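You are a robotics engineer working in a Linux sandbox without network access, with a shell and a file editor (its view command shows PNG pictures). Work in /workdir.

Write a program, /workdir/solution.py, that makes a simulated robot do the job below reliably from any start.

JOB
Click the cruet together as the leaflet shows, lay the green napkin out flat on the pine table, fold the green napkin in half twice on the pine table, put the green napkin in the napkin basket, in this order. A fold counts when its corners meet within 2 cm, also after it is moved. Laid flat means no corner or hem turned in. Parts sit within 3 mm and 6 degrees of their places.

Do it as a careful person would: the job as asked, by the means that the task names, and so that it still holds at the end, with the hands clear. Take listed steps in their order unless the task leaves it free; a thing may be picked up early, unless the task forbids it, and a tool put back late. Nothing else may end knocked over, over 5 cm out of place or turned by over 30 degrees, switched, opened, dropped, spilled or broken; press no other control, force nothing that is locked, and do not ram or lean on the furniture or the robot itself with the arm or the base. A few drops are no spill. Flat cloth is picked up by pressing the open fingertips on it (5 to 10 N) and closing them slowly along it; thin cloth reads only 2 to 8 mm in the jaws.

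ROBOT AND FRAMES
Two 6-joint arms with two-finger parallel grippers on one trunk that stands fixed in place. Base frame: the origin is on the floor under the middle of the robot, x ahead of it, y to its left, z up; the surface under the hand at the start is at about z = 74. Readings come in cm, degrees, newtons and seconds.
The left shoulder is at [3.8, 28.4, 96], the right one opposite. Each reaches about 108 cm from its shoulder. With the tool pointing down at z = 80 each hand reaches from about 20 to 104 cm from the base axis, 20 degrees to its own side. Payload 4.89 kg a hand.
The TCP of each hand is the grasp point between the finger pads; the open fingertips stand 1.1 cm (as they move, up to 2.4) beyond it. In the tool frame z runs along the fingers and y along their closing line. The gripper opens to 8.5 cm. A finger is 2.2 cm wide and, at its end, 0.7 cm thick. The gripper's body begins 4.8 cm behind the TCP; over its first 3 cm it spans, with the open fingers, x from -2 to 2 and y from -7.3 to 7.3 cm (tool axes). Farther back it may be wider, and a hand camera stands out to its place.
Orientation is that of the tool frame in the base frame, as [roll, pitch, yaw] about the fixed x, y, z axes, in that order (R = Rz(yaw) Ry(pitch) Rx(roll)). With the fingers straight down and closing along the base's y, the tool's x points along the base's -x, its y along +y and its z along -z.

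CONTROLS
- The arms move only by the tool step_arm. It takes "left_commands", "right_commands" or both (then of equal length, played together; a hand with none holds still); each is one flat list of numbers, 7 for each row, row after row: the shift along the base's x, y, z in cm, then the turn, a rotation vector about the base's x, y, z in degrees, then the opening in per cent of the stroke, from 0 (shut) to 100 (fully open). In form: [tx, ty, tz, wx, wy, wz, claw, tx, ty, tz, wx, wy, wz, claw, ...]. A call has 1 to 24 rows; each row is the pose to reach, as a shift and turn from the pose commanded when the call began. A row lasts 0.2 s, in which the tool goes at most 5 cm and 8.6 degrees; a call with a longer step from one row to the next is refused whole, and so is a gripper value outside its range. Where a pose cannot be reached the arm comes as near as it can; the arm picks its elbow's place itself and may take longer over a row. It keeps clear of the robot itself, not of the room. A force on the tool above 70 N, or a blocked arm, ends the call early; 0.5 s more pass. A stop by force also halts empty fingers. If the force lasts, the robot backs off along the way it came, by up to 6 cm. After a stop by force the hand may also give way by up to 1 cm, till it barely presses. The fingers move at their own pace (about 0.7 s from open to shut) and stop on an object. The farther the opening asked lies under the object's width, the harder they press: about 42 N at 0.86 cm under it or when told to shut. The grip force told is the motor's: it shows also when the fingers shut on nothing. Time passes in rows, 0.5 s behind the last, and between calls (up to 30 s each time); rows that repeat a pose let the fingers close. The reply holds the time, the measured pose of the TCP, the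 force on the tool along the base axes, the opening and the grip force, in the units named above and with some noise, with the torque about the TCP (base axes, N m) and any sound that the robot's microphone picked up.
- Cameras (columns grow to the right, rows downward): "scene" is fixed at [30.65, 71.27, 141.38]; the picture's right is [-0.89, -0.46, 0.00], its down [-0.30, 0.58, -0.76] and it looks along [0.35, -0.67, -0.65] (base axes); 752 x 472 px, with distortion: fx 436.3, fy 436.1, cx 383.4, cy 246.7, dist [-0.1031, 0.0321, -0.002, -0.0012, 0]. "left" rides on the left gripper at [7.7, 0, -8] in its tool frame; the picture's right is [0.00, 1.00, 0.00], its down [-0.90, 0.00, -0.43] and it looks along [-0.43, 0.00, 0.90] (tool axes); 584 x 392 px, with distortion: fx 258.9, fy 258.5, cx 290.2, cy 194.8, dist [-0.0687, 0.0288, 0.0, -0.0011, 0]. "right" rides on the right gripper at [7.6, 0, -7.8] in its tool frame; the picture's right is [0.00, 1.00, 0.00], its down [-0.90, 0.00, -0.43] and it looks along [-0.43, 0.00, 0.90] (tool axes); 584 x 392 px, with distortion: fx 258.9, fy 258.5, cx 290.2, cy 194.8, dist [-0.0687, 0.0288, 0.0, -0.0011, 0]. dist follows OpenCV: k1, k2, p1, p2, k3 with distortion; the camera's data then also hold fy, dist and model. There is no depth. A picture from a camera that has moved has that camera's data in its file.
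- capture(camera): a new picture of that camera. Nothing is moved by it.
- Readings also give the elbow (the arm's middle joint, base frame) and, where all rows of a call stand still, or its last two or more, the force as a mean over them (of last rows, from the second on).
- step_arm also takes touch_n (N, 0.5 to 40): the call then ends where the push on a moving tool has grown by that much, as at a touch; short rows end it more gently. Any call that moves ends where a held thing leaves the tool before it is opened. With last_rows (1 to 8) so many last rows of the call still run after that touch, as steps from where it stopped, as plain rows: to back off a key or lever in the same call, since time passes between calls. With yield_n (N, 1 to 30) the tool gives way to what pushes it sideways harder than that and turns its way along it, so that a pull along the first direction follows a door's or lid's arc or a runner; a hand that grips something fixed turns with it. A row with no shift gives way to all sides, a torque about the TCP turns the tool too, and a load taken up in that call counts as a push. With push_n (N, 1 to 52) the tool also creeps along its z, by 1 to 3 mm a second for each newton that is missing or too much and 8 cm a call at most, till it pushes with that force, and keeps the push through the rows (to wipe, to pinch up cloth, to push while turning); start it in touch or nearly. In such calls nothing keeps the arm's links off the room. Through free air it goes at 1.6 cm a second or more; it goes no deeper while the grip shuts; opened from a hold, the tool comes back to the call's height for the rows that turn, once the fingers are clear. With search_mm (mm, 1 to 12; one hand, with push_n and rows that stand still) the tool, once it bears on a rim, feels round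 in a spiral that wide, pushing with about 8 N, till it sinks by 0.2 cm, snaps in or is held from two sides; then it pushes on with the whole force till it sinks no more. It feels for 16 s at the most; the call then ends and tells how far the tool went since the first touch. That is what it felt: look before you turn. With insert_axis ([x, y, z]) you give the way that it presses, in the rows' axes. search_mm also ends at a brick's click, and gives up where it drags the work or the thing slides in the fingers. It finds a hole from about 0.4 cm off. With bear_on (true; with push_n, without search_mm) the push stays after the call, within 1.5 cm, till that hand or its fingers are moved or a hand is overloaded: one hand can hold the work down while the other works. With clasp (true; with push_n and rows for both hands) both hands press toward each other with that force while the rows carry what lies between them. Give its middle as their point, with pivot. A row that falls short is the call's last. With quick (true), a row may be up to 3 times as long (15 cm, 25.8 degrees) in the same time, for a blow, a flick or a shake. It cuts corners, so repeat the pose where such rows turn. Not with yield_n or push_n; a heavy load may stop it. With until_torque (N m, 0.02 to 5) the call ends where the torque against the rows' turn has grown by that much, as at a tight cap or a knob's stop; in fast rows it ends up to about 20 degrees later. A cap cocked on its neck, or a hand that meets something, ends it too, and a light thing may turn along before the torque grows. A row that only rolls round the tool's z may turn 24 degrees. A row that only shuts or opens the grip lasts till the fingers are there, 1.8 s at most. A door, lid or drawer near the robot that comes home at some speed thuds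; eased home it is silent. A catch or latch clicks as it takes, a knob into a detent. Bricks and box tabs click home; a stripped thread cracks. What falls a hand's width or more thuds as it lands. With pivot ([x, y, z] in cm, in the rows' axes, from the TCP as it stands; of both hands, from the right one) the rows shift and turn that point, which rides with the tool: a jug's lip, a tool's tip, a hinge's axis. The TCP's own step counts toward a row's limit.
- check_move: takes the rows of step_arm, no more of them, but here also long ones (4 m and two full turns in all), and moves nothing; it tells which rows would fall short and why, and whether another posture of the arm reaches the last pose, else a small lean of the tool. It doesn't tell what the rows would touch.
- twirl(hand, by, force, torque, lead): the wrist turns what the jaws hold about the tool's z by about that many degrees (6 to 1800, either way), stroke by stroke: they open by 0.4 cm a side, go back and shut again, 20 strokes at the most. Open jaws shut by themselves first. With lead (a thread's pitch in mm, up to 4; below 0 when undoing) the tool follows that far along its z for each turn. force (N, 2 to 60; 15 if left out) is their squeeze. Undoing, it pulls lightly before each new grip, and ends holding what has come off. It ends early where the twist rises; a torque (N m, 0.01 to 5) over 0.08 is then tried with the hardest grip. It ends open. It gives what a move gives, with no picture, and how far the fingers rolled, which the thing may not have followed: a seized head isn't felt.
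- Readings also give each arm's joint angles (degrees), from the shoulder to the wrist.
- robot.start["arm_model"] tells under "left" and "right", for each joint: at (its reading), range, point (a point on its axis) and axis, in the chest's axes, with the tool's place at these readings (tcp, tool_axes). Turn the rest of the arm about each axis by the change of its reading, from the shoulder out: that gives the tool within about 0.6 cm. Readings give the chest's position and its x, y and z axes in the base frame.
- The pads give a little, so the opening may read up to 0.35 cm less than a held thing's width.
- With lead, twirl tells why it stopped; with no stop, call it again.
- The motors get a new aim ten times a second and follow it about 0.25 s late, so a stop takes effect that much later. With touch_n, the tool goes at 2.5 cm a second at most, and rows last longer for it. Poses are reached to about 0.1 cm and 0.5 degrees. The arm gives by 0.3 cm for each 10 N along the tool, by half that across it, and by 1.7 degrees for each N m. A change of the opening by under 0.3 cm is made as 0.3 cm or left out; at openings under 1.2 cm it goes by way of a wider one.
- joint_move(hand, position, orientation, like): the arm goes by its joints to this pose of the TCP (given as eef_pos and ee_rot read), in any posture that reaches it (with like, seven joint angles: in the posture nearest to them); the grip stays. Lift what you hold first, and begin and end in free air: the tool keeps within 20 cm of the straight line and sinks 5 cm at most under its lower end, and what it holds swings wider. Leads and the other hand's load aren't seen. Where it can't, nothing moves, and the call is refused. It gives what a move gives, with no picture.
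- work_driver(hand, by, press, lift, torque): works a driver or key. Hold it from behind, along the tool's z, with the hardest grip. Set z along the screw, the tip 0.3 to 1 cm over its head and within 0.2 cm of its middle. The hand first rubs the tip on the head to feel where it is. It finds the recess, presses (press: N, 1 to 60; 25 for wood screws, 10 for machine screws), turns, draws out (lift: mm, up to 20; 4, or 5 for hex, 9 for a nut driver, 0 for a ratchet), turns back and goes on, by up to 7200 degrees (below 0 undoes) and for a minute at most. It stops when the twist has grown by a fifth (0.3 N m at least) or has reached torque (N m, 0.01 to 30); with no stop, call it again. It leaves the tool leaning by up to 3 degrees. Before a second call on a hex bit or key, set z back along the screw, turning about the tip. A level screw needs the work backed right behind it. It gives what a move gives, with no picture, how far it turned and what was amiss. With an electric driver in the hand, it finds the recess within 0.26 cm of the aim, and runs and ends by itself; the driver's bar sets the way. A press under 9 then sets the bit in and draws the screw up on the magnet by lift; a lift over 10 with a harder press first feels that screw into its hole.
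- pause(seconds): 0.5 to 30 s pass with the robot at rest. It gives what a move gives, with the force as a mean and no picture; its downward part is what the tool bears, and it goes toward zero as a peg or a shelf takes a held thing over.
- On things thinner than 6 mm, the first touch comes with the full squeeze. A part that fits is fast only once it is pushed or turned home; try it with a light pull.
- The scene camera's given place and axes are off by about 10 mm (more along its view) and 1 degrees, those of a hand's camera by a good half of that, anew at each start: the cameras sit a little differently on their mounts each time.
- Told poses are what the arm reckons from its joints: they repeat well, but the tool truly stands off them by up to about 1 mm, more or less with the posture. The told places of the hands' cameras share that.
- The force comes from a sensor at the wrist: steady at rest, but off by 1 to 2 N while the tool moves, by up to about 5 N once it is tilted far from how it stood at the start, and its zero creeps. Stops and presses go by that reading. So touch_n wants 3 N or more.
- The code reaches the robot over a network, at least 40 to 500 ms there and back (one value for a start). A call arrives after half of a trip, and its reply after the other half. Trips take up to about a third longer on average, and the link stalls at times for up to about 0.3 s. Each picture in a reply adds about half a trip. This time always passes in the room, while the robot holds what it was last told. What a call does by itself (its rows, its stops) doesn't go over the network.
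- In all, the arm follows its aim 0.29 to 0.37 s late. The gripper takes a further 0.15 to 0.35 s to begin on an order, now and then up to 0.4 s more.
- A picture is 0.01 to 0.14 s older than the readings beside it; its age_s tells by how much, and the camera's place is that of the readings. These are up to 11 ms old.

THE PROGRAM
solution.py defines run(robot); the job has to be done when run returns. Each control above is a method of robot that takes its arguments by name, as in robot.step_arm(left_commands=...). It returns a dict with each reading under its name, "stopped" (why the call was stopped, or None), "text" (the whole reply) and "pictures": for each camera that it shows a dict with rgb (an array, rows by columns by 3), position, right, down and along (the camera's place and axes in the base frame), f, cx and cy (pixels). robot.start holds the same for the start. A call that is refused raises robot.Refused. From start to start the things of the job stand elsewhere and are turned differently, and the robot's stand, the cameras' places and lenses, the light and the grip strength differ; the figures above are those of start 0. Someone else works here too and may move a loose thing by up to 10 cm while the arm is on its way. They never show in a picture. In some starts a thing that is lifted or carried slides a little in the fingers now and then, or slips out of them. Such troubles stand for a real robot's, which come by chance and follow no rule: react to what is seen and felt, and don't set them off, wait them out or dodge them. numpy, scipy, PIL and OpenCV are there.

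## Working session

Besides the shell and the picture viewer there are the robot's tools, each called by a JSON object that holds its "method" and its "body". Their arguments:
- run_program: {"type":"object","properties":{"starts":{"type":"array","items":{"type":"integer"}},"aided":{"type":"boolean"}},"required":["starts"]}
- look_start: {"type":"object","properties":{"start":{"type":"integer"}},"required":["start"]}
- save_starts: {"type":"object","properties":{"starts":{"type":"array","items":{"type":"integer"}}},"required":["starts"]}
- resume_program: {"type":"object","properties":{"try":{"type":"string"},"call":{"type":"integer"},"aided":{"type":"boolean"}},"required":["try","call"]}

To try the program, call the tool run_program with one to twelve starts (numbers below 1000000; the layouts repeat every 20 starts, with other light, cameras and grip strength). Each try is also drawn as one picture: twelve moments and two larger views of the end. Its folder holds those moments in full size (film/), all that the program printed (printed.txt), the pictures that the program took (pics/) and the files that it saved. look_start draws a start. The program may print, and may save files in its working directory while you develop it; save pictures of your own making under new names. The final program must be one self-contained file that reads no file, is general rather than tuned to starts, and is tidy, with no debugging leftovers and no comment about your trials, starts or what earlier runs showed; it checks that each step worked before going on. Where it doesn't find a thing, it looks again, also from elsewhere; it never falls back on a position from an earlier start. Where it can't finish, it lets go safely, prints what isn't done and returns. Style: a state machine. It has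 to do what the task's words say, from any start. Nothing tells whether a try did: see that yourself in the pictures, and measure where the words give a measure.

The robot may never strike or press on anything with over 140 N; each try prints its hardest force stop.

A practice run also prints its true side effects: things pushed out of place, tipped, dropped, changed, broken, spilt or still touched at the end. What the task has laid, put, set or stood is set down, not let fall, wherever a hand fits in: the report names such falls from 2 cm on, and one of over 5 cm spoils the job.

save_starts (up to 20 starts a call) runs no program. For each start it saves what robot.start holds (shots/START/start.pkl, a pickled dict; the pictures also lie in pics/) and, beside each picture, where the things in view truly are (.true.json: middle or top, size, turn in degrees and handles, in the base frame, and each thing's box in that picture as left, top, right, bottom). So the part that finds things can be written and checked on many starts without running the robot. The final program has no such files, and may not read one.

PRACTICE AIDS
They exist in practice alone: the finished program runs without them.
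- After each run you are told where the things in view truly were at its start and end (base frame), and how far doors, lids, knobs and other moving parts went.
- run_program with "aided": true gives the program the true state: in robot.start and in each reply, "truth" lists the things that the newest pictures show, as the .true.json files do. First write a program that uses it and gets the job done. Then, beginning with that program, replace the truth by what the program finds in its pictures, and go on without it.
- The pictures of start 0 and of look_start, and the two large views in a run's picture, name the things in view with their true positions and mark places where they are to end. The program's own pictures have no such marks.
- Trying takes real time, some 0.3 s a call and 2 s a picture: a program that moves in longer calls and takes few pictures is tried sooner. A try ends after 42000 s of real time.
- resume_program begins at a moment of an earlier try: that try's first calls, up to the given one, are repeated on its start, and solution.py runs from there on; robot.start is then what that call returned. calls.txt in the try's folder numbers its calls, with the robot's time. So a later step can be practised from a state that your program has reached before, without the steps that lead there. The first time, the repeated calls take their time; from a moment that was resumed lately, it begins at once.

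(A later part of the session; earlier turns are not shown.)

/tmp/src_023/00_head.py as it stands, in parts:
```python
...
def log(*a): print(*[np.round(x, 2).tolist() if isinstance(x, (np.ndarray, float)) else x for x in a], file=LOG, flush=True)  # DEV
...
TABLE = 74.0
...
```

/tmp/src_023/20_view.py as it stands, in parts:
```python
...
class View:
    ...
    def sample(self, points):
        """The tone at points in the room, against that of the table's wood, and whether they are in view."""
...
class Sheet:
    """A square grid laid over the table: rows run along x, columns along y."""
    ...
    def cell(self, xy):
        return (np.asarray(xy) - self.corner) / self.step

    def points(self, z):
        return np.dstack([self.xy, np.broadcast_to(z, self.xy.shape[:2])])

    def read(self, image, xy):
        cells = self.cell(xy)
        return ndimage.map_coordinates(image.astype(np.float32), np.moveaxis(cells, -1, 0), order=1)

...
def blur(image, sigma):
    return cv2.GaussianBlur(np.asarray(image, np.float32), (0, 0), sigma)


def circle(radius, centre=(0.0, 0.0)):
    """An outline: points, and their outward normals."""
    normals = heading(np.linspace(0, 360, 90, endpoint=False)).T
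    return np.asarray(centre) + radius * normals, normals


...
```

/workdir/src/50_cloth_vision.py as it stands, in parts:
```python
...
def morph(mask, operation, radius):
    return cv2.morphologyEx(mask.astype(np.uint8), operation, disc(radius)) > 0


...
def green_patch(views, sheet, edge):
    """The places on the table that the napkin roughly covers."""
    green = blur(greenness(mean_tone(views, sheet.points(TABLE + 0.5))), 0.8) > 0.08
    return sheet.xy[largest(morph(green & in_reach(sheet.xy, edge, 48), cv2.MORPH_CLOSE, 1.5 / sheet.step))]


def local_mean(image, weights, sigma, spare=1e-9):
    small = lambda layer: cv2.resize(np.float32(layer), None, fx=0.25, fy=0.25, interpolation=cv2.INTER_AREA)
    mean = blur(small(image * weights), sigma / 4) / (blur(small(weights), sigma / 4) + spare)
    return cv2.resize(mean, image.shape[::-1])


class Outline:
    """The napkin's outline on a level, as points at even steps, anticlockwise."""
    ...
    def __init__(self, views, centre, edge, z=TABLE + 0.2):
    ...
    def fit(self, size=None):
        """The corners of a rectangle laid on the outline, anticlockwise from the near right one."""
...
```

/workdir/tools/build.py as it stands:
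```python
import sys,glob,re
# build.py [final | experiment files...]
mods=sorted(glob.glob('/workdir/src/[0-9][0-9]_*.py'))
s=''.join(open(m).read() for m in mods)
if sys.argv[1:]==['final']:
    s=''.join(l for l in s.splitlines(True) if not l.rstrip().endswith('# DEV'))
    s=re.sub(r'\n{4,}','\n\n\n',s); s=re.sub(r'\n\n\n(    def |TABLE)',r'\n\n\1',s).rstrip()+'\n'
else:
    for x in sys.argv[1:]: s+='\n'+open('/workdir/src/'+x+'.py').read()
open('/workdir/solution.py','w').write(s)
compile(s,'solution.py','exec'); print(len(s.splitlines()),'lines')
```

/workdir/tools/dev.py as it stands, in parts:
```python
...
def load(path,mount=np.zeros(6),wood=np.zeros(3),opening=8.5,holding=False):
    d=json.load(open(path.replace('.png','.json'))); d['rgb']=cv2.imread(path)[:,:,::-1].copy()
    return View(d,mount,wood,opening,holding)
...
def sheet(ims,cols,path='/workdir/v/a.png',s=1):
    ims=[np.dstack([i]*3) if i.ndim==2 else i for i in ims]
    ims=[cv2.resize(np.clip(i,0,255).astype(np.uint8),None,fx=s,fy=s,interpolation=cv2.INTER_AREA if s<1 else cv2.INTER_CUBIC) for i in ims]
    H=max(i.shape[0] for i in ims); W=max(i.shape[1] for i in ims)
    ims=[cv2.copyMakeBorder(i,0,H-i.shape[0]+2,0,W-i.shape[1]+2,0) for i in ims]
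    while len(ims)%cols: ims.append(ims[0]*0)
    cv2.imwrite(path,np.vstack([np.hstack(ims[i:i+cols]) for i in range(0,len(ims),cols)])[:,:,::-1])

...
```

View /workdir/v/a.png

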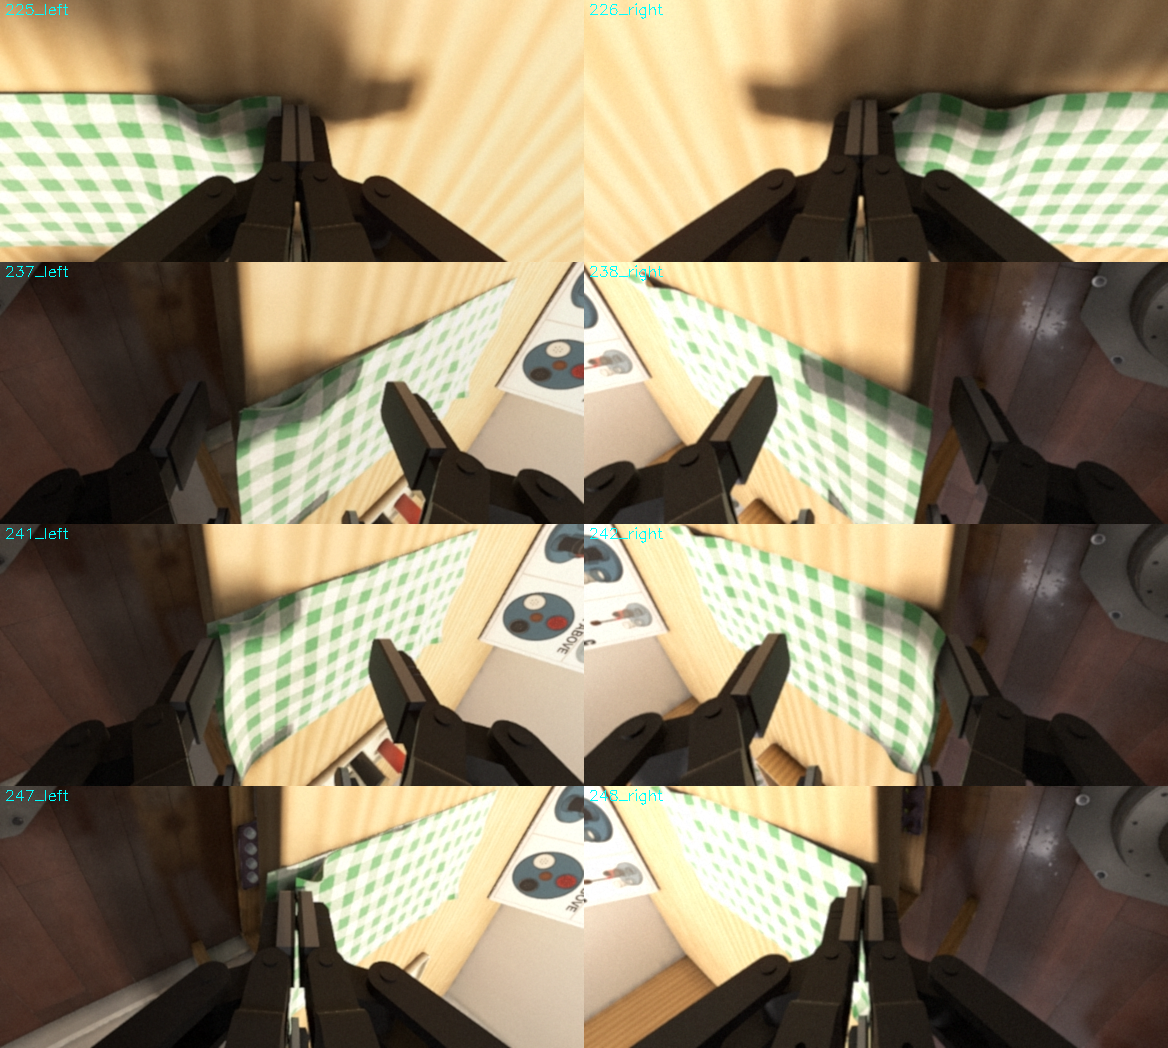

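```bash
cd /workdir && cat src/50_cloth_vision.py src/20_view.py
```

```text
# ---------------------------------------------------------------- seeing the napkin

SIZE = 30.0


def greenness(tone):
    return tone[..., 1] - 0.15 - np.maximum(tone[..., 0], tone[..., 2] - 0.48)


def disc(radius):
    return cv2.getStructuringElement(cv2.MORPH_ELLIPSE, (2 * int(round(radius)) + 1,) * 2)


def morph(mask, operation, radius):
    return cv2.morphologyEx(mask.astype(np.uint8), operation, disc(radius)) > 0


def largest(mask):
    labels, count = ndimage.label(mask)
    return labels == 1 + np.argmax(np.bincount(labels.ravel())[1:]) if count else mask > 0


def green_patch(views, sheet, edge):
    """The places on the table that the napkin roughly covers."""
    green = blur(greenness(mean_tone(views, sheet.points(TABLE + 0.5))), 0.8) > 0.08
    return sheet.xy[largest(morph(green & in_reach(sheet.xy, edge, 48), cv2.MORPH_CLOSE, 1.5 / sheet.step))]


def local_mean(image, weights, sigma, spare=1e-9):
    small = lambda layer: cv2.resize(np.float32(layer), None, fx=0.25, fy=0.25, interpolation=cv2.INTER_AREA)
    mean = blur(small(image * weights), sigma / 4) / (blur(small(weights), sigma / 4) + spare)
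    return cv2.resize(mean, image.shape[::-1])


class Outline:
    """The napkin's outline on a level, as points at even steps, anticlockwise."""

    STEP = 0.25

    def __init__(self, views, centre, edge, z=TABLE + 0.2):
        self.views = views
        self.sheet = sheet = Sheet(centre, 30, 0.125)
        cells = 1 / sheet.step
        samples = [view.sample(sheet.points(z)) for view in views]
        green = sum(seen & (blur(greenness(tone), 1.2) > 0.08) for tone, seen in samples)
        green = largest(morph((green > 0) & in_reach(sheet.xy, edge, 48), cv2.MORPH_CLOSE, 1.5 * cells))
        near = ndimage.binary_fill_holes(morph(green, cv2.MORPH_DILATE, 1.3 * cells)) & (sheet.xy[..., 0] > edge)
        core = morph(near, cv2.MORPH_ERODE, 2.3 * cells)
        cloth, known, weave = near.copy(), ~near, 0j * near
        for tone, seen in samples:
            if not (seen & core).any():
                continue
            cool = blur(tone[..., 1:].mean(-1) - tone[..., 0], 1.0)
            cool -= local_mean(cool, seen & ~near & (np.abs(cool) < 0.16) & (tone[..., 1] > -1.2), 4 * cells, 0.01)
            cloth &= ~seen | (cool > 0.38 * local_mean(cool, seen & core, 2 * cells))
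            known |= seen
            bend = blur(tone[..., 0], 0.5 * cells)
            for _ in range(2):
                bend = np.gradient(bend, axis=0) + 1j * np.gradient(bend, axis=1)
            weave += morph(seen, cv2.MORPH_ERODE, cells) * bend ** 2 / (np.abs(bend) + 1e-6)
        cloth = morph(morph(cloth & known, cv2.MORPH_OPEN, 0.15 * cells), cv2.MORPH_CLOSE, 0.9 * cells)
        self.mask = ndimage.binary_fill_holes(largest(cloth))
        self.area = self.mask.sum() * sheet.step ** 2
        self.whole = self.area > 40 and not (morph(self.mask, cv2.MORPH_DILATE, 2) & ~known).any()
        if self.area > 40:
            self._trace(weave * morph(self.mask, cv2.MORPH_ERODE, 0.8 * cells))

    def _trace(self, weave):
        sheet = self.sheet
        self.depth = ndimage.distance_transform_edt(self.mask) * sheet.step
        rim = cv2.findContours(self.mask.astype(np.uint8), cv2.RETR_EXTERNAL, cv2.CHAIN_APPROX_NONE)[0][0]
        rim = ndimage.gaussian_filter1d(sheet.place(rim[:, 0, ::-1]) @ [1, 1j], 1.5, mode='wrap')
        way = np.r_[0, np.cumsum(np.abs(np.roll(rim, -1) - rim))]
        rim = np.interp(np.arange(0, way[-1], self.STEP), way, np.r_[rim, rim[0]])
        self.points = np.column_stack([rim.real, rim.imag])

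        def ahead(length):
            return np.roll(rim, -int(length / self.STEP))

        self.turn = np.angle((ahead(2.5) - ahead(0.5)) / (ahead(-0.5) - ahead(-2.5)), deg=True)
        tangent = np.exp(1j * np.angle(ahead(1.25) - ahead(-1.25)))
        inside = rim + 1.5j * tangent
        parts = [sheet.read(blur(part, 1.1 / sheet.step), np.column_stack([inside.real, inside.imag]))
                 for part in (weave.real, weave.imag, np.abs(weave))]
        self.hemlike = np.clip(((parts[0] + 1j * parts[1]) / tangent ** 4).real / (0.7 * parts[2] + 1e-6), -1, 1)

    def fit(self, size=None):
        """The corners of a rectangle laid on the outline, anticlockwise from the near right one."""
        rim = self.points @ [1, 1j]
        chords = np.roll(rim, -16) - rim
        axis = np.exp(0.25j * np.angle((chords ** 4).sum()))
        local, along = rim / axis, chords / axis
        sides = [np.median((local / out).real[(along / out).imag > 0.7 * np.abs(along)]) for out in (1, 1j, -1, -1j)]
        middle = (sides[0] - sides[2] + 1j * (sides[1] - sides[3])) / 2
        self.extent = np.array([sides[0] + sides[2], sides[1] + sides[3]])
        length, width = self.extent if size is None else size
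        corners = axis * (middle + np.array([-1 - 1j, 1 - 1j, 1 + 1j, -1 + 1j]).view(float).reshape(4, 2) @ [length / 2, 0.5j * width])
        return np.column_stack([corners.real, corners.imag])

    def corners(self):
        """The points that stand out farthest toward the rectangle's corners."""
        ideal = self.fit()
        outward = [unit(ideal[k] - ideal[k - 1]) + unit(ideal[k] - ideal[k - 3]) for k in range(4)]
        return self.points[np.argmax(self.points @ np.transpose(outward), axis=0)]

    def nearest(self, point):
        return self.points[np.argmin(np.linalg.norm(self.points - point, axis=1))]

    def cornerness(self):
        """At the outline's sharp bends, how much they look like the napkin's own corners; elsewhere 0."""
        legs = ndimage.uniform_filter1d(self.hemlike, 10, mode='wrap')
        woven = np.minimum(np.roll(legs, 10), np.roll(legs, -10)).clip(0, 1)
        turn = ndimage.gaussian_filter1d(self.turn, 2, mode='wrap')
        peaks = turn == ndimage.maximum_filter1d(turn, 17, mode='wrap')
        return peaks * ((turn - 35) / 40).clip(0, 1) * (0.3 + 0.7 * woven)

    def grip_at(self, index, sense):
        """Where to pinch next to a point of the outline, and the way from there along the hem."""
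        start, first, last = (self.points[(index + sense * steps) % len(self.points)] for steps in (0, 4, 24))
        way = unit(last - first)
        inward = sense * across(way)
        for along, inside in sorted(product((3.3, 3.9, 4.5, 5.1), (1.2, 1.7, 2.2, 2.8)), key=sum):
            point = start + along * way + ((first - start) @ inward + inside) * inward
            if self.sheet.read(self.depth, np.array([point - 2.3 * way, point + 2.3 * way])).min() > 0.6:
                break
        return point, way

    def agreement(self, point, radius, z):
        """How alike two pictures show the cloth round a point, if it lies at that height."""
        sheet = Sheet(point, radius, 0.1)
        (first, seen), (second, also_seen) = (view.sample(sheet.points(z)) for view in self.views[-2:])
        patch = seen & also_seen & (np.linalg.norm(sheet.xy - point, axis=-1) < radius)
        return np.corrcoef(blur(first[..., 0], 2)[patch], blur(second[..., 0], 2)[patch])[0, 1] if patch.sum() > 100 else 1.0

    def flaws(self):
        """For a napkin that is nearly flat, its corners that are blunt, drawn in or curled up; otherwise None."""
        points = self.corners()
        sides = np.linalg.norm(points - np.roll(points, 1, axis=0), axis=1)
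        off = np.linalg.norm(points - self.fit(self.extent.clip(SIZE - 1.2, SIZE)), axis=1)
        log('FLAT?', round(self.area / 900, 3), self.extent, 'sides', sides, 'off', off)  # DEV
        if self.area < 0.89 * SIZE ** 2 or self.extent.min() < SIZE - 2.2 or sides.min() < SIZE - 5:
            return None
        middle = points.mean(0)
        level = max(TABLE + np.arange(-0.3, 0.8, 0.1), key=lambda z: self.agreement(middle, 6, z))
        lying = np.array([self.agreement(point + 1.3 * unit(middle - point), 1.3, level + 0.05) for point in points])
        log('LYING', lying, level)  # DEV
        short = np.minimum(sides, np.roll(sides, -1)) < SIZE - 2.4
        return list(np.flatnonzero((lying < 0.75) | (off > np.where(short, 0.8, 1.2))))

    def is_folded(self, length, width):
        """Whether it fills a rectangle of about that size and stands out nowhere."""
        ideal = self.fit()
        along = unit(ideal[1] - ideal[0])
        bounds = np.ptp(self.points @ np.array([along, across(along)]).T, axis=0)
        filled = self.area / bounds.prod()
        log('FOLDED?', self.extent, bounds, filled)  # DEV
        return filled > 0.8 and (bounds < [length + 1.6, width + 1.6]).all() and (bounds > [length - 4, width - 4]).all()
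# ---------------------------------------------------------------- cameras

CAMERA_PLACE = np.array([7.7, 0.0, -7.9])
CAMERA_AXIS = np.array([-0.43, 0.0, 0.903])


def camera_pose(target, distance, yaw=0.0, pitch=25.5):
    """The pose at which a hand's camera faces the target; at the default pitch it looks straight down."""
    rot = down(yaw, pitch)
    return Pose(np.asarray(target, float) - rot @ (distance * CAMERA_AXIS + CAMERA_PLACE), rot)


class View:
    """A picture with its camera, corrected by the error of its mount (shift and turn in camera axes)."""

    def __init__(self, picture, mount, wood, opening, holding=False):
        self.rgb = np.ascontiguousarray(picture['rgb'])
        self.tone = np.log(self.rgb + np.float32(6)) - np.float32(wood)
        self.matrix = np.array([[picture['f'], 0, picture['cx']],
                                [0, picture.get('fy', picture['f']), picture['cy']], [0, 0, 1.0]])
        self.dist = np.array(picture.get('dist', np.zeros(5)), float)
        self.told = np.array(picture['position'], float), np.array([picture[k] for k in ('right', 'down', 'along')]).T
        self.remount(mount)
        self.clear = self._past_fingers(opening, holding)

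    def remount(self, mount):
        origin, axes = self.told
        self.origin = origin + axes @ mount[:3]
        self.axes = axes @ Rotation.from_rotvec(mount[3:], degrees=True).as_matrix()

    def project(self, points):
        local = (np.asarray(points, float) - self.origin) @ self.axes
        depth = np.maximum(local[..., 2], 1e-3)
        x, y = np.clip(local[..., 0] / depth, -2, 2), np.clip(local[..., 1] / depth, -2, 2)
        k1, k2, p1, p2, k3 = self.dist
        r = x * x + y * y
        scale = 1 + r * (k1 + r * (k2 + r * k3))
        bent = np.stack([x * scale + 2 * p1 * x * y + p2 * (r + 2 * x * x),
                         y * scale + p1 * (r + 2 * y * y) + 2 * p2 * x * y], -1)
        return bent * np.diag(self.matrix)[:2] + self.matrix[:2, 2]

    def local_rays(self, pixels):
        flat = cv2.undistortPoints(np.asarray(pixels, float).reshape(-1, 1, 2), self.matrix, self.dist)[:, 0]
        rays = np.column_stack([flat, np.ones(len(flat))])
        return rays / np.linalg.norm(rays, axis=1, keepdims=True)

    def on_plane(self, pixels, z):
        rays = self.local_rays(pixels) @ self.axes.T
        return self.origin + rays * ((z - self.origin[2]) / rays[:, 2])[:, None]



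    def _past_fingers(self, opening, holding):
        """The pixels that the hand itself leaves free."""
        to_camera = np.array([[0, 1, 0], [-CAMERA_AXIS[2], 0, CAMERA_AXIS[0]], CAMERA_AXIS])
        end, half = tip(opening), opening / 2
        blocks = [[(2.2, -4.8, -4.5, 4.5), (3.0, -6.0, -4.5, 4.5)]]
        for side in (1, -1):
            inner = -0.3 if holding else half - 0.25
            pad = [(1.35, end + 0.2, inner, half + 1.1), (1.35, end - 4.0, inner, half + 1.8)]
            link = [(1.6, end - 3.0, half - 0.3, half + 2.4), (2.2, -5.0, 0.5, 7.5)]
            blocks += [[(x, z, side * a, side * b) for x, z, a, b in block] for block in (pad, link)]
        clear = np.ones(self.rgb.shape[:2], np.uint8)
        for block in blocks:
            corners = np.array([(s * x, y, z) for x, z, *ys in block for y in ys for s in (1, -1)])
            pixels = self.project(self.told[0] + (corners - CAMERA_PLACE) @ (self.told[1] @ to_camera).T)
            cv2.fillConvexPoly(clear, cv2.convexHull(np.round(pixels).astype(np.int32)), 0)
        return clear

    def sample(self, points):
        """The tone at points in the room, against that of the table's wood, and whether they are in view."""
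        pixels = self.project(points).astype(np.float32)
        grid = pixels.reshape(-1, pixels.shape[-2], 2)
        tone = cv2.remap(self.tone, grid, None, cv2.INTER_LINEAR, borderMode=cv2.BORDER_REPLICATE)
        seen = cv2.remap(self.clear, grid, None, cv2.INTER_NEAREST)
        return tone.reshape(np.shape(points)), seen.reshape(np.shape(points)[:-1]) > 0


class Sheet:
    """A square grid laid over the table: rows run along x, columns along y."""

    def __init__(self, centre, half, step):
        self.step = step
        count = 2 * int(round(half / step)) + 1
        self.corner = np.asarray(centre, float)[:2] - count // 2 * step
        self.xy = self.place(np.indices((count, count)).transpose(1, 2, 0))

    def place(self, cells):
        return self.corner + np.asarray(cells) * self.step

    def cell(self, xy):
        return (np.asarray(xy) - self.corner) / self.step

    def points(self, z):
        return np.dstack([self.xy, np.broadcast_to(z, self.xy.shape[:2])])

    def read(self, image, xy):
        cells = self.cell(xy)
        return ndimage.map_coordinates(image.astype(np.float32), np.moveaxis(cells, -1, 0), order=1)

    def peak(self, score):
        cell = np.unravel_index(np.argmax(score), score.shape)
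        return self.place(cell), float(score[cell])


def blur(image, sigma):
    return cv2.GaussianBlur(np.asarray(image, np.float32), (0, 0), sigma)


def circle(radius, centre=(0.0, 0.0)):
    """An outline: points, and their outward normals."""
    normals = heading(np.linspace(0, 360, 90, endpoint=False)).T
    return np.asarray(centre) + radius * normals, normals


def rectangle(length, width, yaw):
    points, normals = [], []
    for quarter in range(4):
        normal = heading(yaw + 90 * quarter)
        out, along = (width, length) if quarter % 2 else (length, width)
        for offset in np.arange(1.5 - along / 2, along / 2 - 1.4, 0.2):
            points.append(normal * out / 2 + offset * across(normal))
            normals.append(normal)
    return np.array(points), np.array(normals)


class Edges:
    """The edges that pictures show at one height. With a tint, only those count at which the
    tone changes that way from the outside of an outline to its inside."""

    def __init__(self, views, sheet, z, tint=None, faint=0.2):
        self.sheet, self.order = sheet, 2 if tint is None else 1
        self.field, self.weight = np.zeros(sheet.xy.shape, np.float32), np.zeros(sheet.xy.shape[:2], np.float32)
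        for view in views:
            tone, seen = view.sample(sheet.points(z))
            tone = blur(tone if tint is None else tone @ np.float32(tint), max(0.8, 0.05 / sheet.step))
            gx, gy = np.gradient(tone, sheet.step, axis=(0, 1))
            if tint is None:
                power = (gx * gx + gy * gy).mean(2) + faint ** 2
                field = np.dstack([(gx * gx - gy * gy).mean(2) / power, 2 * (gx * gy).mean(2) / power])
            else:
                field = -np.dstack([gx, gy]) / np.sqrt(gx * gx + gy * gy + faint ** 2)[..., None]
            self.field += field * seen[..., None]
            self.weight += seen

    def match(self, *outlines):
        """For each cell, how well the edges follow the outlines placed there, from -1 to 1."""
        points, normals = (np.vstack(part) for part in zip(*outlines))
        reach = int(np.abs(points).max() / self.sheet.step) + 2
        cells = points / self.sheet.step + reach
        angle = self.order * np.arctan2(normals[:, 1], normals[:, 0])
        low, rest = np.floor(cells).astype(int), cells % 1

        def gather(image, values):
            kernel = np.zeros((2 * reach + 1,) * 2, np.float32)
            for corner in np.ndindex(2, 2):
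                np.add.at(kernel, tuple((low + corner).T), values * np.abs(1 - rest - corner).prod(1))
            return cv2.filter2D(image, -1, kernel / len(points), borderType=cv2.BORDER_CONSTANT)

        total = gather(self.field[..., 0], np.cos(angle)) + gather(self.field[..., 1], np.sin(angle))
        return total / np.maximum(gather(self.weight, 1.0) + 0.15, 0.7)
```

```bash
cd /workdir && cat src/00_head.py src/30_scene.py; cat tools/flat.py | head -40
```

```text
"""Click the cruet together, lay the napkin flat, fold it twice and put it in the basket.

Lengths are in cm, angles in degrees and forces in N, all in the robot's base frame.
"""
from collections import Counter, namedtuple
from itertools import combinations, permutations, product

import cv2
import numpy as np
from scipy import ndimage
from scipy.optimize import least_squares
from scipy.spatial import cKDTree
from scipy.spatial.transform import Rotation

LOG = open('log.txt', 'w')  # DEV
def log(*a): print(*[np.round(x, 2).tolist() if isinstance(x, (np.ndarray, float)) else x for x in a], file=LOG, flush=True)  # DEV
TRUTH = {}  # DEV

TABLE = 74.0
HANDS = ('left', 'right')
SIDE = {'left': 1, 'right': -1}
WIDE = 8.5
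UP = np.array([0.0, 0.0, 1.0])


class Trouble(Exception):
    """A step cannot be finished."""


def unit(v):
    v = np.asarray(v, float)
    return v / max(np.linalg.norm(v), 1e-9)


def norm(v):
    return float(np.linalg.norm(v))


def heading(degrees):
    return np.array([np.cos(np.radians(degrees)), np.sin(np.radians(degrees))])


def bearing(v):
    return float(np.degrees(np.arctan2(v[1], v[0])))


def across(v):
    """The plane vector v, turned a quarter to the left."""
    return np.array([-v[1], v[0]])


def at(xy, z):
    return np.array([xy[0], xy[1], z], float)


def wrap(degrees, period=360):
    return (degrees + period / 2) % period - period / 2




# ---------------------------------------------------------------- the table and what stands on it

BRIGHT = (1 / 3, 1 / 3, 1 / 3)
BLUE = (-1.0, 0.0, 1.0)


def wood_tone(view):
    """The colour that the table's wood has in this camera."""
    red, green, blue = view.tone[view.clear > 0].T
    warm = (red > green) & (green > blue + 0.1) & (green > np.median(green))
    if warm.sum() < 2000:
        raise Trouble('the table is not in view')
    return np.array([np.median(channel[warm]) for channel in (red, green, blue)])


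def find_mount(views):
    """The error of a camera's mount, from points that its pictures have in common."""
    sift = cv2.SIFT_create(nfeatures=1500, contrastThreshold=0.015)
    found = []
    for view in views:
        view.remount(np.zeros(6))
        grey = cv2.cvtColor(view.rgb, cv2.COLOR_RGB2GRAY)
        grey = np.clip(grey * (230 / np.percentile(grey, 95)), 0, 255).astype(np.uint8)
        keys, looks = sift.detectAndCompute(grey, view.clear)
        if len(keys) > 10:
            found.append((view, view.local_rays([key.pt for key in keys]), looks))

    def miss(a, rays_a, b, rays_b):
        """By how many pixels two rays miss each other, and the height at which they pass."""
        rays_a, rays_b = rays_a @ a.axes.T, rays_b @ b.axes.T
        normal = np.cross(rays_a, rays_b)
        sine = np.linalg.norm(normal, axis=1)
        depth = (np.cross(b.origin - a.origin, rays_b) * normal).sum(1) / sine ** 2
        gap = normal @ (b.origin - a.origin) / sine
        return gap * a.matrix[0, 0] / np.maximum(depth, 10), a.origin[2] + depth * rays_a[:, 2]

    ties = []
    for (a, rays_a, looks_a), (b, rays_b, looks_b) in combinations(found, 2):
        pairs = [(m.queryIdx, m.trainIdx) for m, rival in cv2.BFMatcher().knnMatch(looks_a, looks_b, k=2)
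                 if m.distance < 0.8 * rival.distance]
        i, j = np.array(pairs, int).reshape(-1, 2).T
        gap, height = miss(a, rays_a[i], b, rays_b[j])
        sound = (np.abs(gap) < 25) & (height > TABLE - 6) & (height < TABLE + 16)
        ties.append((a, rays_a[i[sound]], b, rays_b[j[sound]]))

    def misses(mount):
        for view in views:
            view.remount(mount)
        return np.concatenate([miss(*tie)[0] for tie in ties] + [mount / 2])

    mount = np.zeros(6)
    for scale in (4.0, 1.5, 0.5):
        mount = least_squares(misses, mount, loss='cauchy', f_scale=scale).x
    agreeing = (np.abs(misses(mount)) < 1).sum()
    log('mount', mount, agreeing)  # DEV
    return mount if agreeing > 150 else None


def find_table_edge(views):
    """The x of the table's front edge."""
    sheet = Sheet((45.0, -10.0), 35.0, 0.25)
    edges = Edges(views, sheet, TABLE, BRIGHT, faint=1.0)
    strength = -edges.field[..., 0].sum(1) / (edges.weight.sum(1) + 40)
    row = int(np.argmax(strength))
    return float(sheet.place([row, 0])[0]) if strength[row] > 0.4 else None


class Box(namedtuple('Box', 'length width top hue centre yaw', defaults=(None, None))):
    """A rectangular rim; hue tells whether its floor is bluer (1) or redder (-1) than the table."""

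    def gap(self, xy):
        """How far points lie outside the rim; inside it, below 0."""
        axis = heading(self.yaw)
        out = np.abs((np.asarray(xy) - self.centre) @ np.array([axis, across(axis)]).T) - [self.length / 2, self.width / 2]
        return np.linalg.norm(np.maximum(out, 0), axis=-1) + np.minimum(out.max(-1), 0)

    def posts(self):
        return [(self.centre + point, 0.3, self.top) for point in rectangle(self.length, self.width, self.yaw)[0][::4]]


BASKET = Box(21.6, 21.6, TABLE + 4.0, -1)
TRAY = Box(24.0, 14.0, TABLE + 1.2, 1)


def in_reach(xy, edge, depth=42):
    """Whether places lie on the part of the table where the work is done."""
    return (xy[..., 0] > edge + 0.5) & (xy[..., 0] < edge + depth)


def find_box(views, box, edge, near, within):
    """Where the box stands on the table, or None."""
    def best(centre, half, step, yaws):
        sheet = Sheet(centre, half + norm([box.length, box.width]) / 2, step)
        rim = Edges(views, sheet, box.top, BLUE if box.hue > 0 else None, faint=0.12)
        tone, size = mean_tone(views, sheet.points(box.top)), int(0.8 * box.width / step)
        blueness = colour(tone)[..., 1]
        floor = np.minimum(cv2.blur(box.hue * np.minimum(blueness, 2 - 3 * blueness), (size, size)), 0.15)
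        floor -= cv2.blur(np.float32(greenness(tone) > 0.08), (size, size))
        allowed = (np.abs(sheet.xy - centre).max(-1) <= half) & in_reach(sheet.xy, edge)
        floor = np.where(allowed, 1.5 * floor, -9)
        return max((sheet.peak(floor + rim.match(rectangle(box.length, box.width, yaw))) + (yaw,) for yaw in yaws),
                   key=lambda found: found[1])

    turn = 45 if box.length == box.width else 90
    centre, _, yaw = best(np.asarray(near), within, 0.5, np.arange(-turn, turn, 4))
    centre, score, yaw = best(centre, 1.0, 0.15, yaw + np.arange(-3, 3.1, 1))
    log('box', box.width, centre, yaw, score)  # DEV
    return box._replace(centre=centre, yaw=float(yaw)) if score > 0.6 else None


def mean_tone(views, points):
    tones, seen = zip(*(view.sample(points) for view in views))
    seen = np.array(seen, np.float32)[..., None]
    return (np.array(tones) * seen).sum(0) / np.maximum(seen.sum(0), 1e-3)


def colour(tone):
    """Lightness, blueness and redness."""
    return np.stack([tone.mean(-1), tone[..., 2] - tone[..., 0], tone[..., 0] - tone[..., 1]], -1)


# ---------------------------------------------------------------- seeing the cruet

# face: radius and height of the circle that a part shows from above; hues: the range of its colour;
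# hold: how high over its foot the fingertips take it; rest and rim: the heights of its seat.
Part = namedtuple('Part', 'name width height face hues hold socket rest rim snaps')
WHITE = ((-0.25, 0.2, -0.4), (1.2, 0.8, 0.03))
BLACK = ((-3.0, -0.05, -0.4), (-0.4, 0.9, 0.12))
PICKS = ((-2.0, -1.0, 0.05), (-0.35, -0.05, 0.8))
BROWN = ((-1.0, -0.6, 0.08), (-0.1, 0.0, 0.45))
PLATE, RING, TUBE = TABLE + 1.2, TABLE + 2.3, TABLE + 3.0
SALT = Part('salt pot', 3.0, 5.0, (1.32, 4.35), WHITE, 2.6, 'white', PLATE, RING, False)
PEPPER = Part('pepper pot', 3.0, 5.0, (1.32, 4.35), BLACK, 2.6, 'black', PLATE, RING, False)
WHITE_TOP = Part('white top', 3.5, 1.4, (1.73, 1.25), WHITE, 0.3, 'white', PLATE + 4.1, PLATE + 5, True)
BLACK_TOP = Part('black top', 3.5, 1.4, (1.73, 1.25), BLACK, 0.3, 'black', PLATE + 4.1, PLATE + 5, True)
HOLDER = Part('pick holder', 3.0, 5.5, (1.37, 4.35), PICKS, 2.4, 'red', PLATE, RING, False)
HANDLE = Part('handle', 2.2, 12.0, (1.08, 11.5), BROWN, 9.6, 'centre', PLATE, TUBE, True)
PARTS = (SALT, PEPPER, WHITE_TOP, BLACK_TOP, HOLDER, HANDLE)
STAND_RADIUS, SOCKET_CIRCLE = 5.8, 3.6


def find_part(views, part, foot, near, within, allowed=None):
    """Where an upright part stands with its foot at that height, and how well it matches there."""
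    radius, height = part.face
    step = 0.04 if within < 2 else 0.12
    sheet = Sheet(near, within + radius + 0.5, step)
    score = Edges(views, sheet, foot + height, faint=0.7 if within < 2 else 0.25).match(circle(radius))
    low, high = np.array(part.hues)
    misfits = []
    for view in views:
        tone, seen = view.sample(sheet.points(foot + height))
        hues = blur(colour(tone), 0.4 * radius / step)
        misfits.append(np.where(seen, (np.maximum(low - hues, 0) + np.maximum(hues - high, 0)).sum(-1), np.nan))
    misfits = np.sort(np.array(misfits), axis=0)
    counted = np.isfinite(misfits).sum(0)
    misfit = np.take_along_axis(misfits, (np.maximum(counted, 1)[None] - 1) // 2, 0)[0]
    score = score - 2 * np.nan_to_num(misfit, nan=1.0)
    inside = np.linalg.norm(sheet.xy - near, axis=-1) <= within
    return sheet.peak(np.where(inside & (allowed(sheet.xy) if allowed else True), score, -9))


def find_disc(views, edge, near, within):
    """The stand's blue disc, or None."""
    sheet = Sheet(near, within + STAND_RADIUS + 1, 0.2)
    score = Edges(views, sheet, PLATE - 0.2, BLUE, faint=0.4).match(circle(STAND_RADIUS))
    centre, score = sheet.peak(score * in_reach(sheet.xy, edge))
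    log('disc', centre, score)  # DEV
    return centre if score > 0.4 else None


def find_sockets(views, centre, filled):
    """The middle of the stand and its sockets by colour. filled: the part that each one shows on top."""
    sheet = Sheet(centre, STAND_RADIUS + 1.5, 0.04)
    disc = Edges(views, sheet, PLATE - 0.2, BLUE, faint=1.5).match(circle(STAND_RADIUS))
    tube = -Edges(views, sheet, TUBE - 0.1, BRIGHT, faint=1.5).match(circle(0.48))
    walls = Edges(views, sheet, RING - 0.1, BRIGHT, faint=1.5)
    ring = walls.match(circle(1.9)) - walls.match(circle(1.57))
    centres = Sheet(centre, 0.5, 0.04).xy.reshape(-1, 1, 2)
    angles = np.arange(0, 120, 0.5)
    score = sheet.read(2 * disc + tube, centres) + sum(
        sheet.read(ring, centres + SOCKET_CIRCLE * heading(angles + turn).T) for turn in (0, 120, 240))
    i, j = np.unravel_index(np.argmax(score), score.shape)
    centre = centres[i, 0]
    places = [centre + SOCKET_CIRCLE * heading(angles[j] + turn) for turn in (0, 120, 240)]

    def likeness(name, place):
        part = filled.get(name)
        radius, z = (0.8 * part.face[0], part.rest + part.face[1]) if part else (0.7, PLATE)
        samples = [view.sample(np.column_stack([circle(radius, place)[0], np.full(90, z)])) for view in views]
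        hues = [colour(tone[seen]) for tone, seen in samples if seen.any()]
        if not hues:
            return 0.0
        light, _, red = np.percentile(np.vstack(hues), [[25], [50], [75]], axis=0)[:, 0].diagonal()
        return {'red': 3 * red, 'white': light - red, 'black': -light - red}[name]

    names = ('red', 'white', 'black')
    table = [[likeness(name, place) for place in places] for name in names]
    order = max(permutations(range(3)), key=lambda order: sum(row[k] for row, k in zip(table, order)))
    log('sockets', centre, angles[j], score[i, j], order, np.array(table))  # DEV
    return {'centre': centre, **{name: places[k] for name, k in zip(names, order)}}
# looks right after a lay with open>=thr: top view + FLAT? line
exec(open('/workdir/tools/seq.py').read().split("if __name__")[0])
thr=float(sys.argv[2]); ims=[]
for d in sorted(glob.glob(f'/workdir/runs/{sys.argv[1]}_start*')):
    run=os.path.basename(d); C=cases2(run); tags=[]; tag=''
    for l in open(d+'/log.txt'):
        if l.startswith('STATE') and 'check_flat' not in l: tag=l.split()[1]
        elif l.startswith('LAY'): p=l.split(); tag='L'+p[2]+p[3][1:-1]+'r'+p[-1]
        elif l.startswith('NAP held'): tag+='h'
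        elif l.startswith('NAP seen'): tags.append([tag,'']); tag='smooth'
        elif l.startswith('FLAT?') and tags: tags[-1][1]=l[6:].strip()
    for c,(t,f) in zip(C,tags):
        if c['open']>=thr and t.endswith('h'):
            c=dict(c,o=c['c'][:,:2].mean(0)-[19,0],grips=[]); im=tile(c,17.5); cv2.putText(im,t,(110,150),0,.6,(0,0,255),2); ims.append(im)
            s=np.linalg.norm(c['c']-np.roll(c['c'],1,0),axis=1).round(1)
            print(run[-2:],t,c['open'],'z',(c['c'][:,2]-74).round(1),'s',s,'|',f)
sheet(ims,7)
```

```bash
cd /workdir && python3 - <<'E'
p='src/50_cloth_vision.py'; s=open(p).read()
s=s.replace('''    """The napkin's outline on a level, as points at even steps, anticlockwise."""
''','''    """The napkin's outline on a level, as points at even steps, anticlockwise.
    It is followed over the table's edge for as far as `beyond`."""
''')
s=s.replace("def __init__(self, views, centre, edge, z=TABLE + 0.2):","def __init__(self, views, centre, edge, z=TABLE + 0.2, beyond=0.0):")
s=s.replace('''        near = ndimage.binary_fill_holes(morph(green, cv2.MORPH_DILATE, 1.3 * cells)) & (sheet.xy[..., 0] > edge)
        core = morph(near, cv2.MORPH_ERODE, 2.3 * cells)
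''','''        on_table = sheet.xy[..., 0] > edge
        near = ndimage.binary_fill_holes(morph(green, cv2.MORPH_DILATE, 1.3 * cells)) & on_table
        core = morph(near, cv2.MORPH_ERODE, 2.3 * cells)
        near |= ~on_table & (sheet.xy[..., 0] > edge - beyond) & near[np.argmax(on_table[:, 0]) + int(cells)]
''')
s=s.replace('''            cloth &= ~seen | (cool > 0.38 * local_mean(cool, seen & core, 2 * cells))
''','''            lit = blur(tone[..., 1], 1.0) > np.median(tone[seen & core, 1]) - 0.7
            cloth &= ~seen | ((cool > 0.38 * local_mean(cool, seen & core, 2 * cells)) & (on_table | lit))
''')
open(p,'w').write(s)
E
python3 tools/build.py xs x28; cat tools/dev.py | head -50; cat tools/t_s.py
```

```text
1808 lines
import sys,glob,json,os,types,pickle,numpy as np,cv2
_s=''.join(open(m).read() for m in sorted(glob.glob('/workdir/src/[0-9][0-9]_*.py'))).replace("open('log.txt', 'w')","__import__('sys').stdout if __import__('os').environ.get('V') else open('/dev/null','w')")
exec(compile(_s,'sol','exec'),globals())
def load(path,mount=np.zeros(6),wood=np.zeros(3),opening=8.5,holding=False):
    d=json.load(open(path.replace('.png','.json'))); d['rgb']=cv2.imread(path)[:,:,::-1].copy()
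    return View(d,mount,wood,opening,holding)
def truth0(i):
    th={}
    for c in ('scene','left','right'):
        for t in json.load(open(f'/workdir/shots/{i%20}/pics/000_{c}.true.json'))['things']: th[t['name']]=t
    return th
def sheet(ims,cols,path='/workdir/v/a.png',s=1):
    ims=[np.dstack([i]*3) if i.ndim==2 else i for i in ims]
    ims=[cv2.resize(np.clip(i,0,255).astype(np.uint8),None,fx=s,fy=s,interpolation=cv2.INTER_AREA if s<1 else cv2.INTER_CUBIC) for i in ims]
    H=max(i.shape[0] for i in ims); W=max(i.shape[1] for i in ims)
    ims=[cv2.copyMakeBorder(i,0,H-i.shape[0]+2,0,W-i.shape[1]+2,0) for i in ims]
    while len(ims)%cols: ims.append(ims[0]*0)
    cv2.imwrite(path,np.vstack([np.hstack(ims[i:i+cols]) for i in range(0,len(ims),cols)])[:,:,::-1])

np.set_printoptions(precision=2,suppress=True,linewidth=200)
def show(tone,wood=np.log([225,180,115])): return np.clip(np.exp(tone+wood)-6,0,255)[::-1,::-1]
def heat(m,lo=0,hi=1): return cv2.applyColorMap(np.clip((np.asarray(m,float)[::-1,::-1]-lo)/(hi-lo)*255,0,255).astype(np.uint8),cv2.COLORMAP_VIRIDIS)[:,:,::-1]
def views(run,h):
    m,w=pickle.load(open('/workdir/v/cal.pkl','rb'))[run,h]
    return [load(f,m,w) for f in sorted(glob.glob(f'/workdir/runs/{run}/pics/*_{h}.png'))]
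RUNS=[(f'012_start{i}',i) for i in (3,21,22,24,25,26,27,38)]
exec(open('/workdir/tools/dev.py').read())
run='030_start3'; m,w=pickle.load(open(f'runs/{run}/cal.pkl','rb'))
c=np.array([[32.5, -0.8, 0.1], [3.0, -0.5, 0.2], [3.1, -0.3, 0.3], [32.1, -0.2, 0.1]])+[36.5,-.6,74]
ims=[]
for n,h in (('223','left'),('224','right')):
    v=load(f'runs/{run}/pics/{n}_{h}.png',m[h],w[h],6.0)
    im=cv2.resize(v.rgb,None,fx=2,fy=2,interpolation=cv2.INTER_CUBIC)
    for p in v.project(c): cv2.circle(im,tuple(np.round((p+.5)*2-.5).astype(int).tolist()),2,(255,0,0),-1)
    for p in v.project([[54.18,y,74.3] for y in np.arange(-16,0,1.)]): cv2.circle(im,tuple(np.round((p+.5)*2-.5).astype(int).tolist()),1,(0,0,255),-1)
    ims.append(im[200:640])
sheet(ims,1)
ims=[]
for n,h in (('223','left'),('224','right')):
    v=load(f'runs/{run}/pics/{n}_{h}.png',m[h],w[h],6.0)
    O=Outline([v],[54,-8],36.5,74.3)
    sh=Sheet([54,-8],17,.03); t,seen=v.sample(sh.points(74.3)); im=np.ascontiguousarray(np.clip(np.exp(t+np.log([200,160,105]))-6,0,255).astype(np.uint8))
    for p in sh.cell(O.points): cv2.circle(im,(int(p[1]),int(p[0])),1,(0,0,255),-1)
    for p in sh.cell(c[:,:2]): cv2.circle(im,(int(p[1]),int(p[0])),3,(255,0,0),-1)
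    ims+= [im[20:150,280:860],im[980:1110,280:860]]
sheet(ims,2)
```

```bash
cd /workdir && cat > tools/t_o.py <<'E'
exec(open('/workdir/tools/dev.py').read())
run=glob.glob(f'runs/{sys.argv[1]}*')[0]; m,w=pickle.load(open(f'{run}/cal.pkl','rb')); edge=float(sys.argv[2]); ims=[]
for grp in sys.argv[3:]:
    vs=[]
    for n in grp.split(','):
        f=glob.glob(f'{run}/pics/{n}_*.png')[0]; h=f.split('_')[-1][:-4]; vs.append(load(f,m[h],w[h]))
    c=green_patch(vs,Sheet((edge+20,-5),50,.4),edge).mean(0)
    O=Outline(vs,c,edge,74.4,5.0); print(grp,O.whole,O.fit()-[edge,0],O.extent)
    sh=Sheet(c,19,.07)
    for v in vs[:2]:
        t,seen=v.sample(sh.points(74.4)); im=np.ascontiguousarray(np.clip(np.exp(t+np.log([200,160,105]))-6,0,255).astype(np.uint8))
        for p in sh.cell(O.points): cv2.circle(im,(int(p[1]),int(p[0])),1,(0,0,255),-1)
        ims.append(im[::-1,::-1][:,100:-100])
sheet(ims,4)
E
python3 tools/t_o.py 035 36.5 229,230 271,272
```

```text
229,230 False [[  0.26 -15.18]
 [ 27.76 -15.4 ]
 [ 27.88  -1.06]
 [  0.37  -0.84]] [27.51 14.34]
271,272 False [[  1.27 -12.95]
 [ 16.22 -12.8 ]
 [ 16.07   2.55]
 [  1.12   2.4 ]] [14.95 15.35]
```

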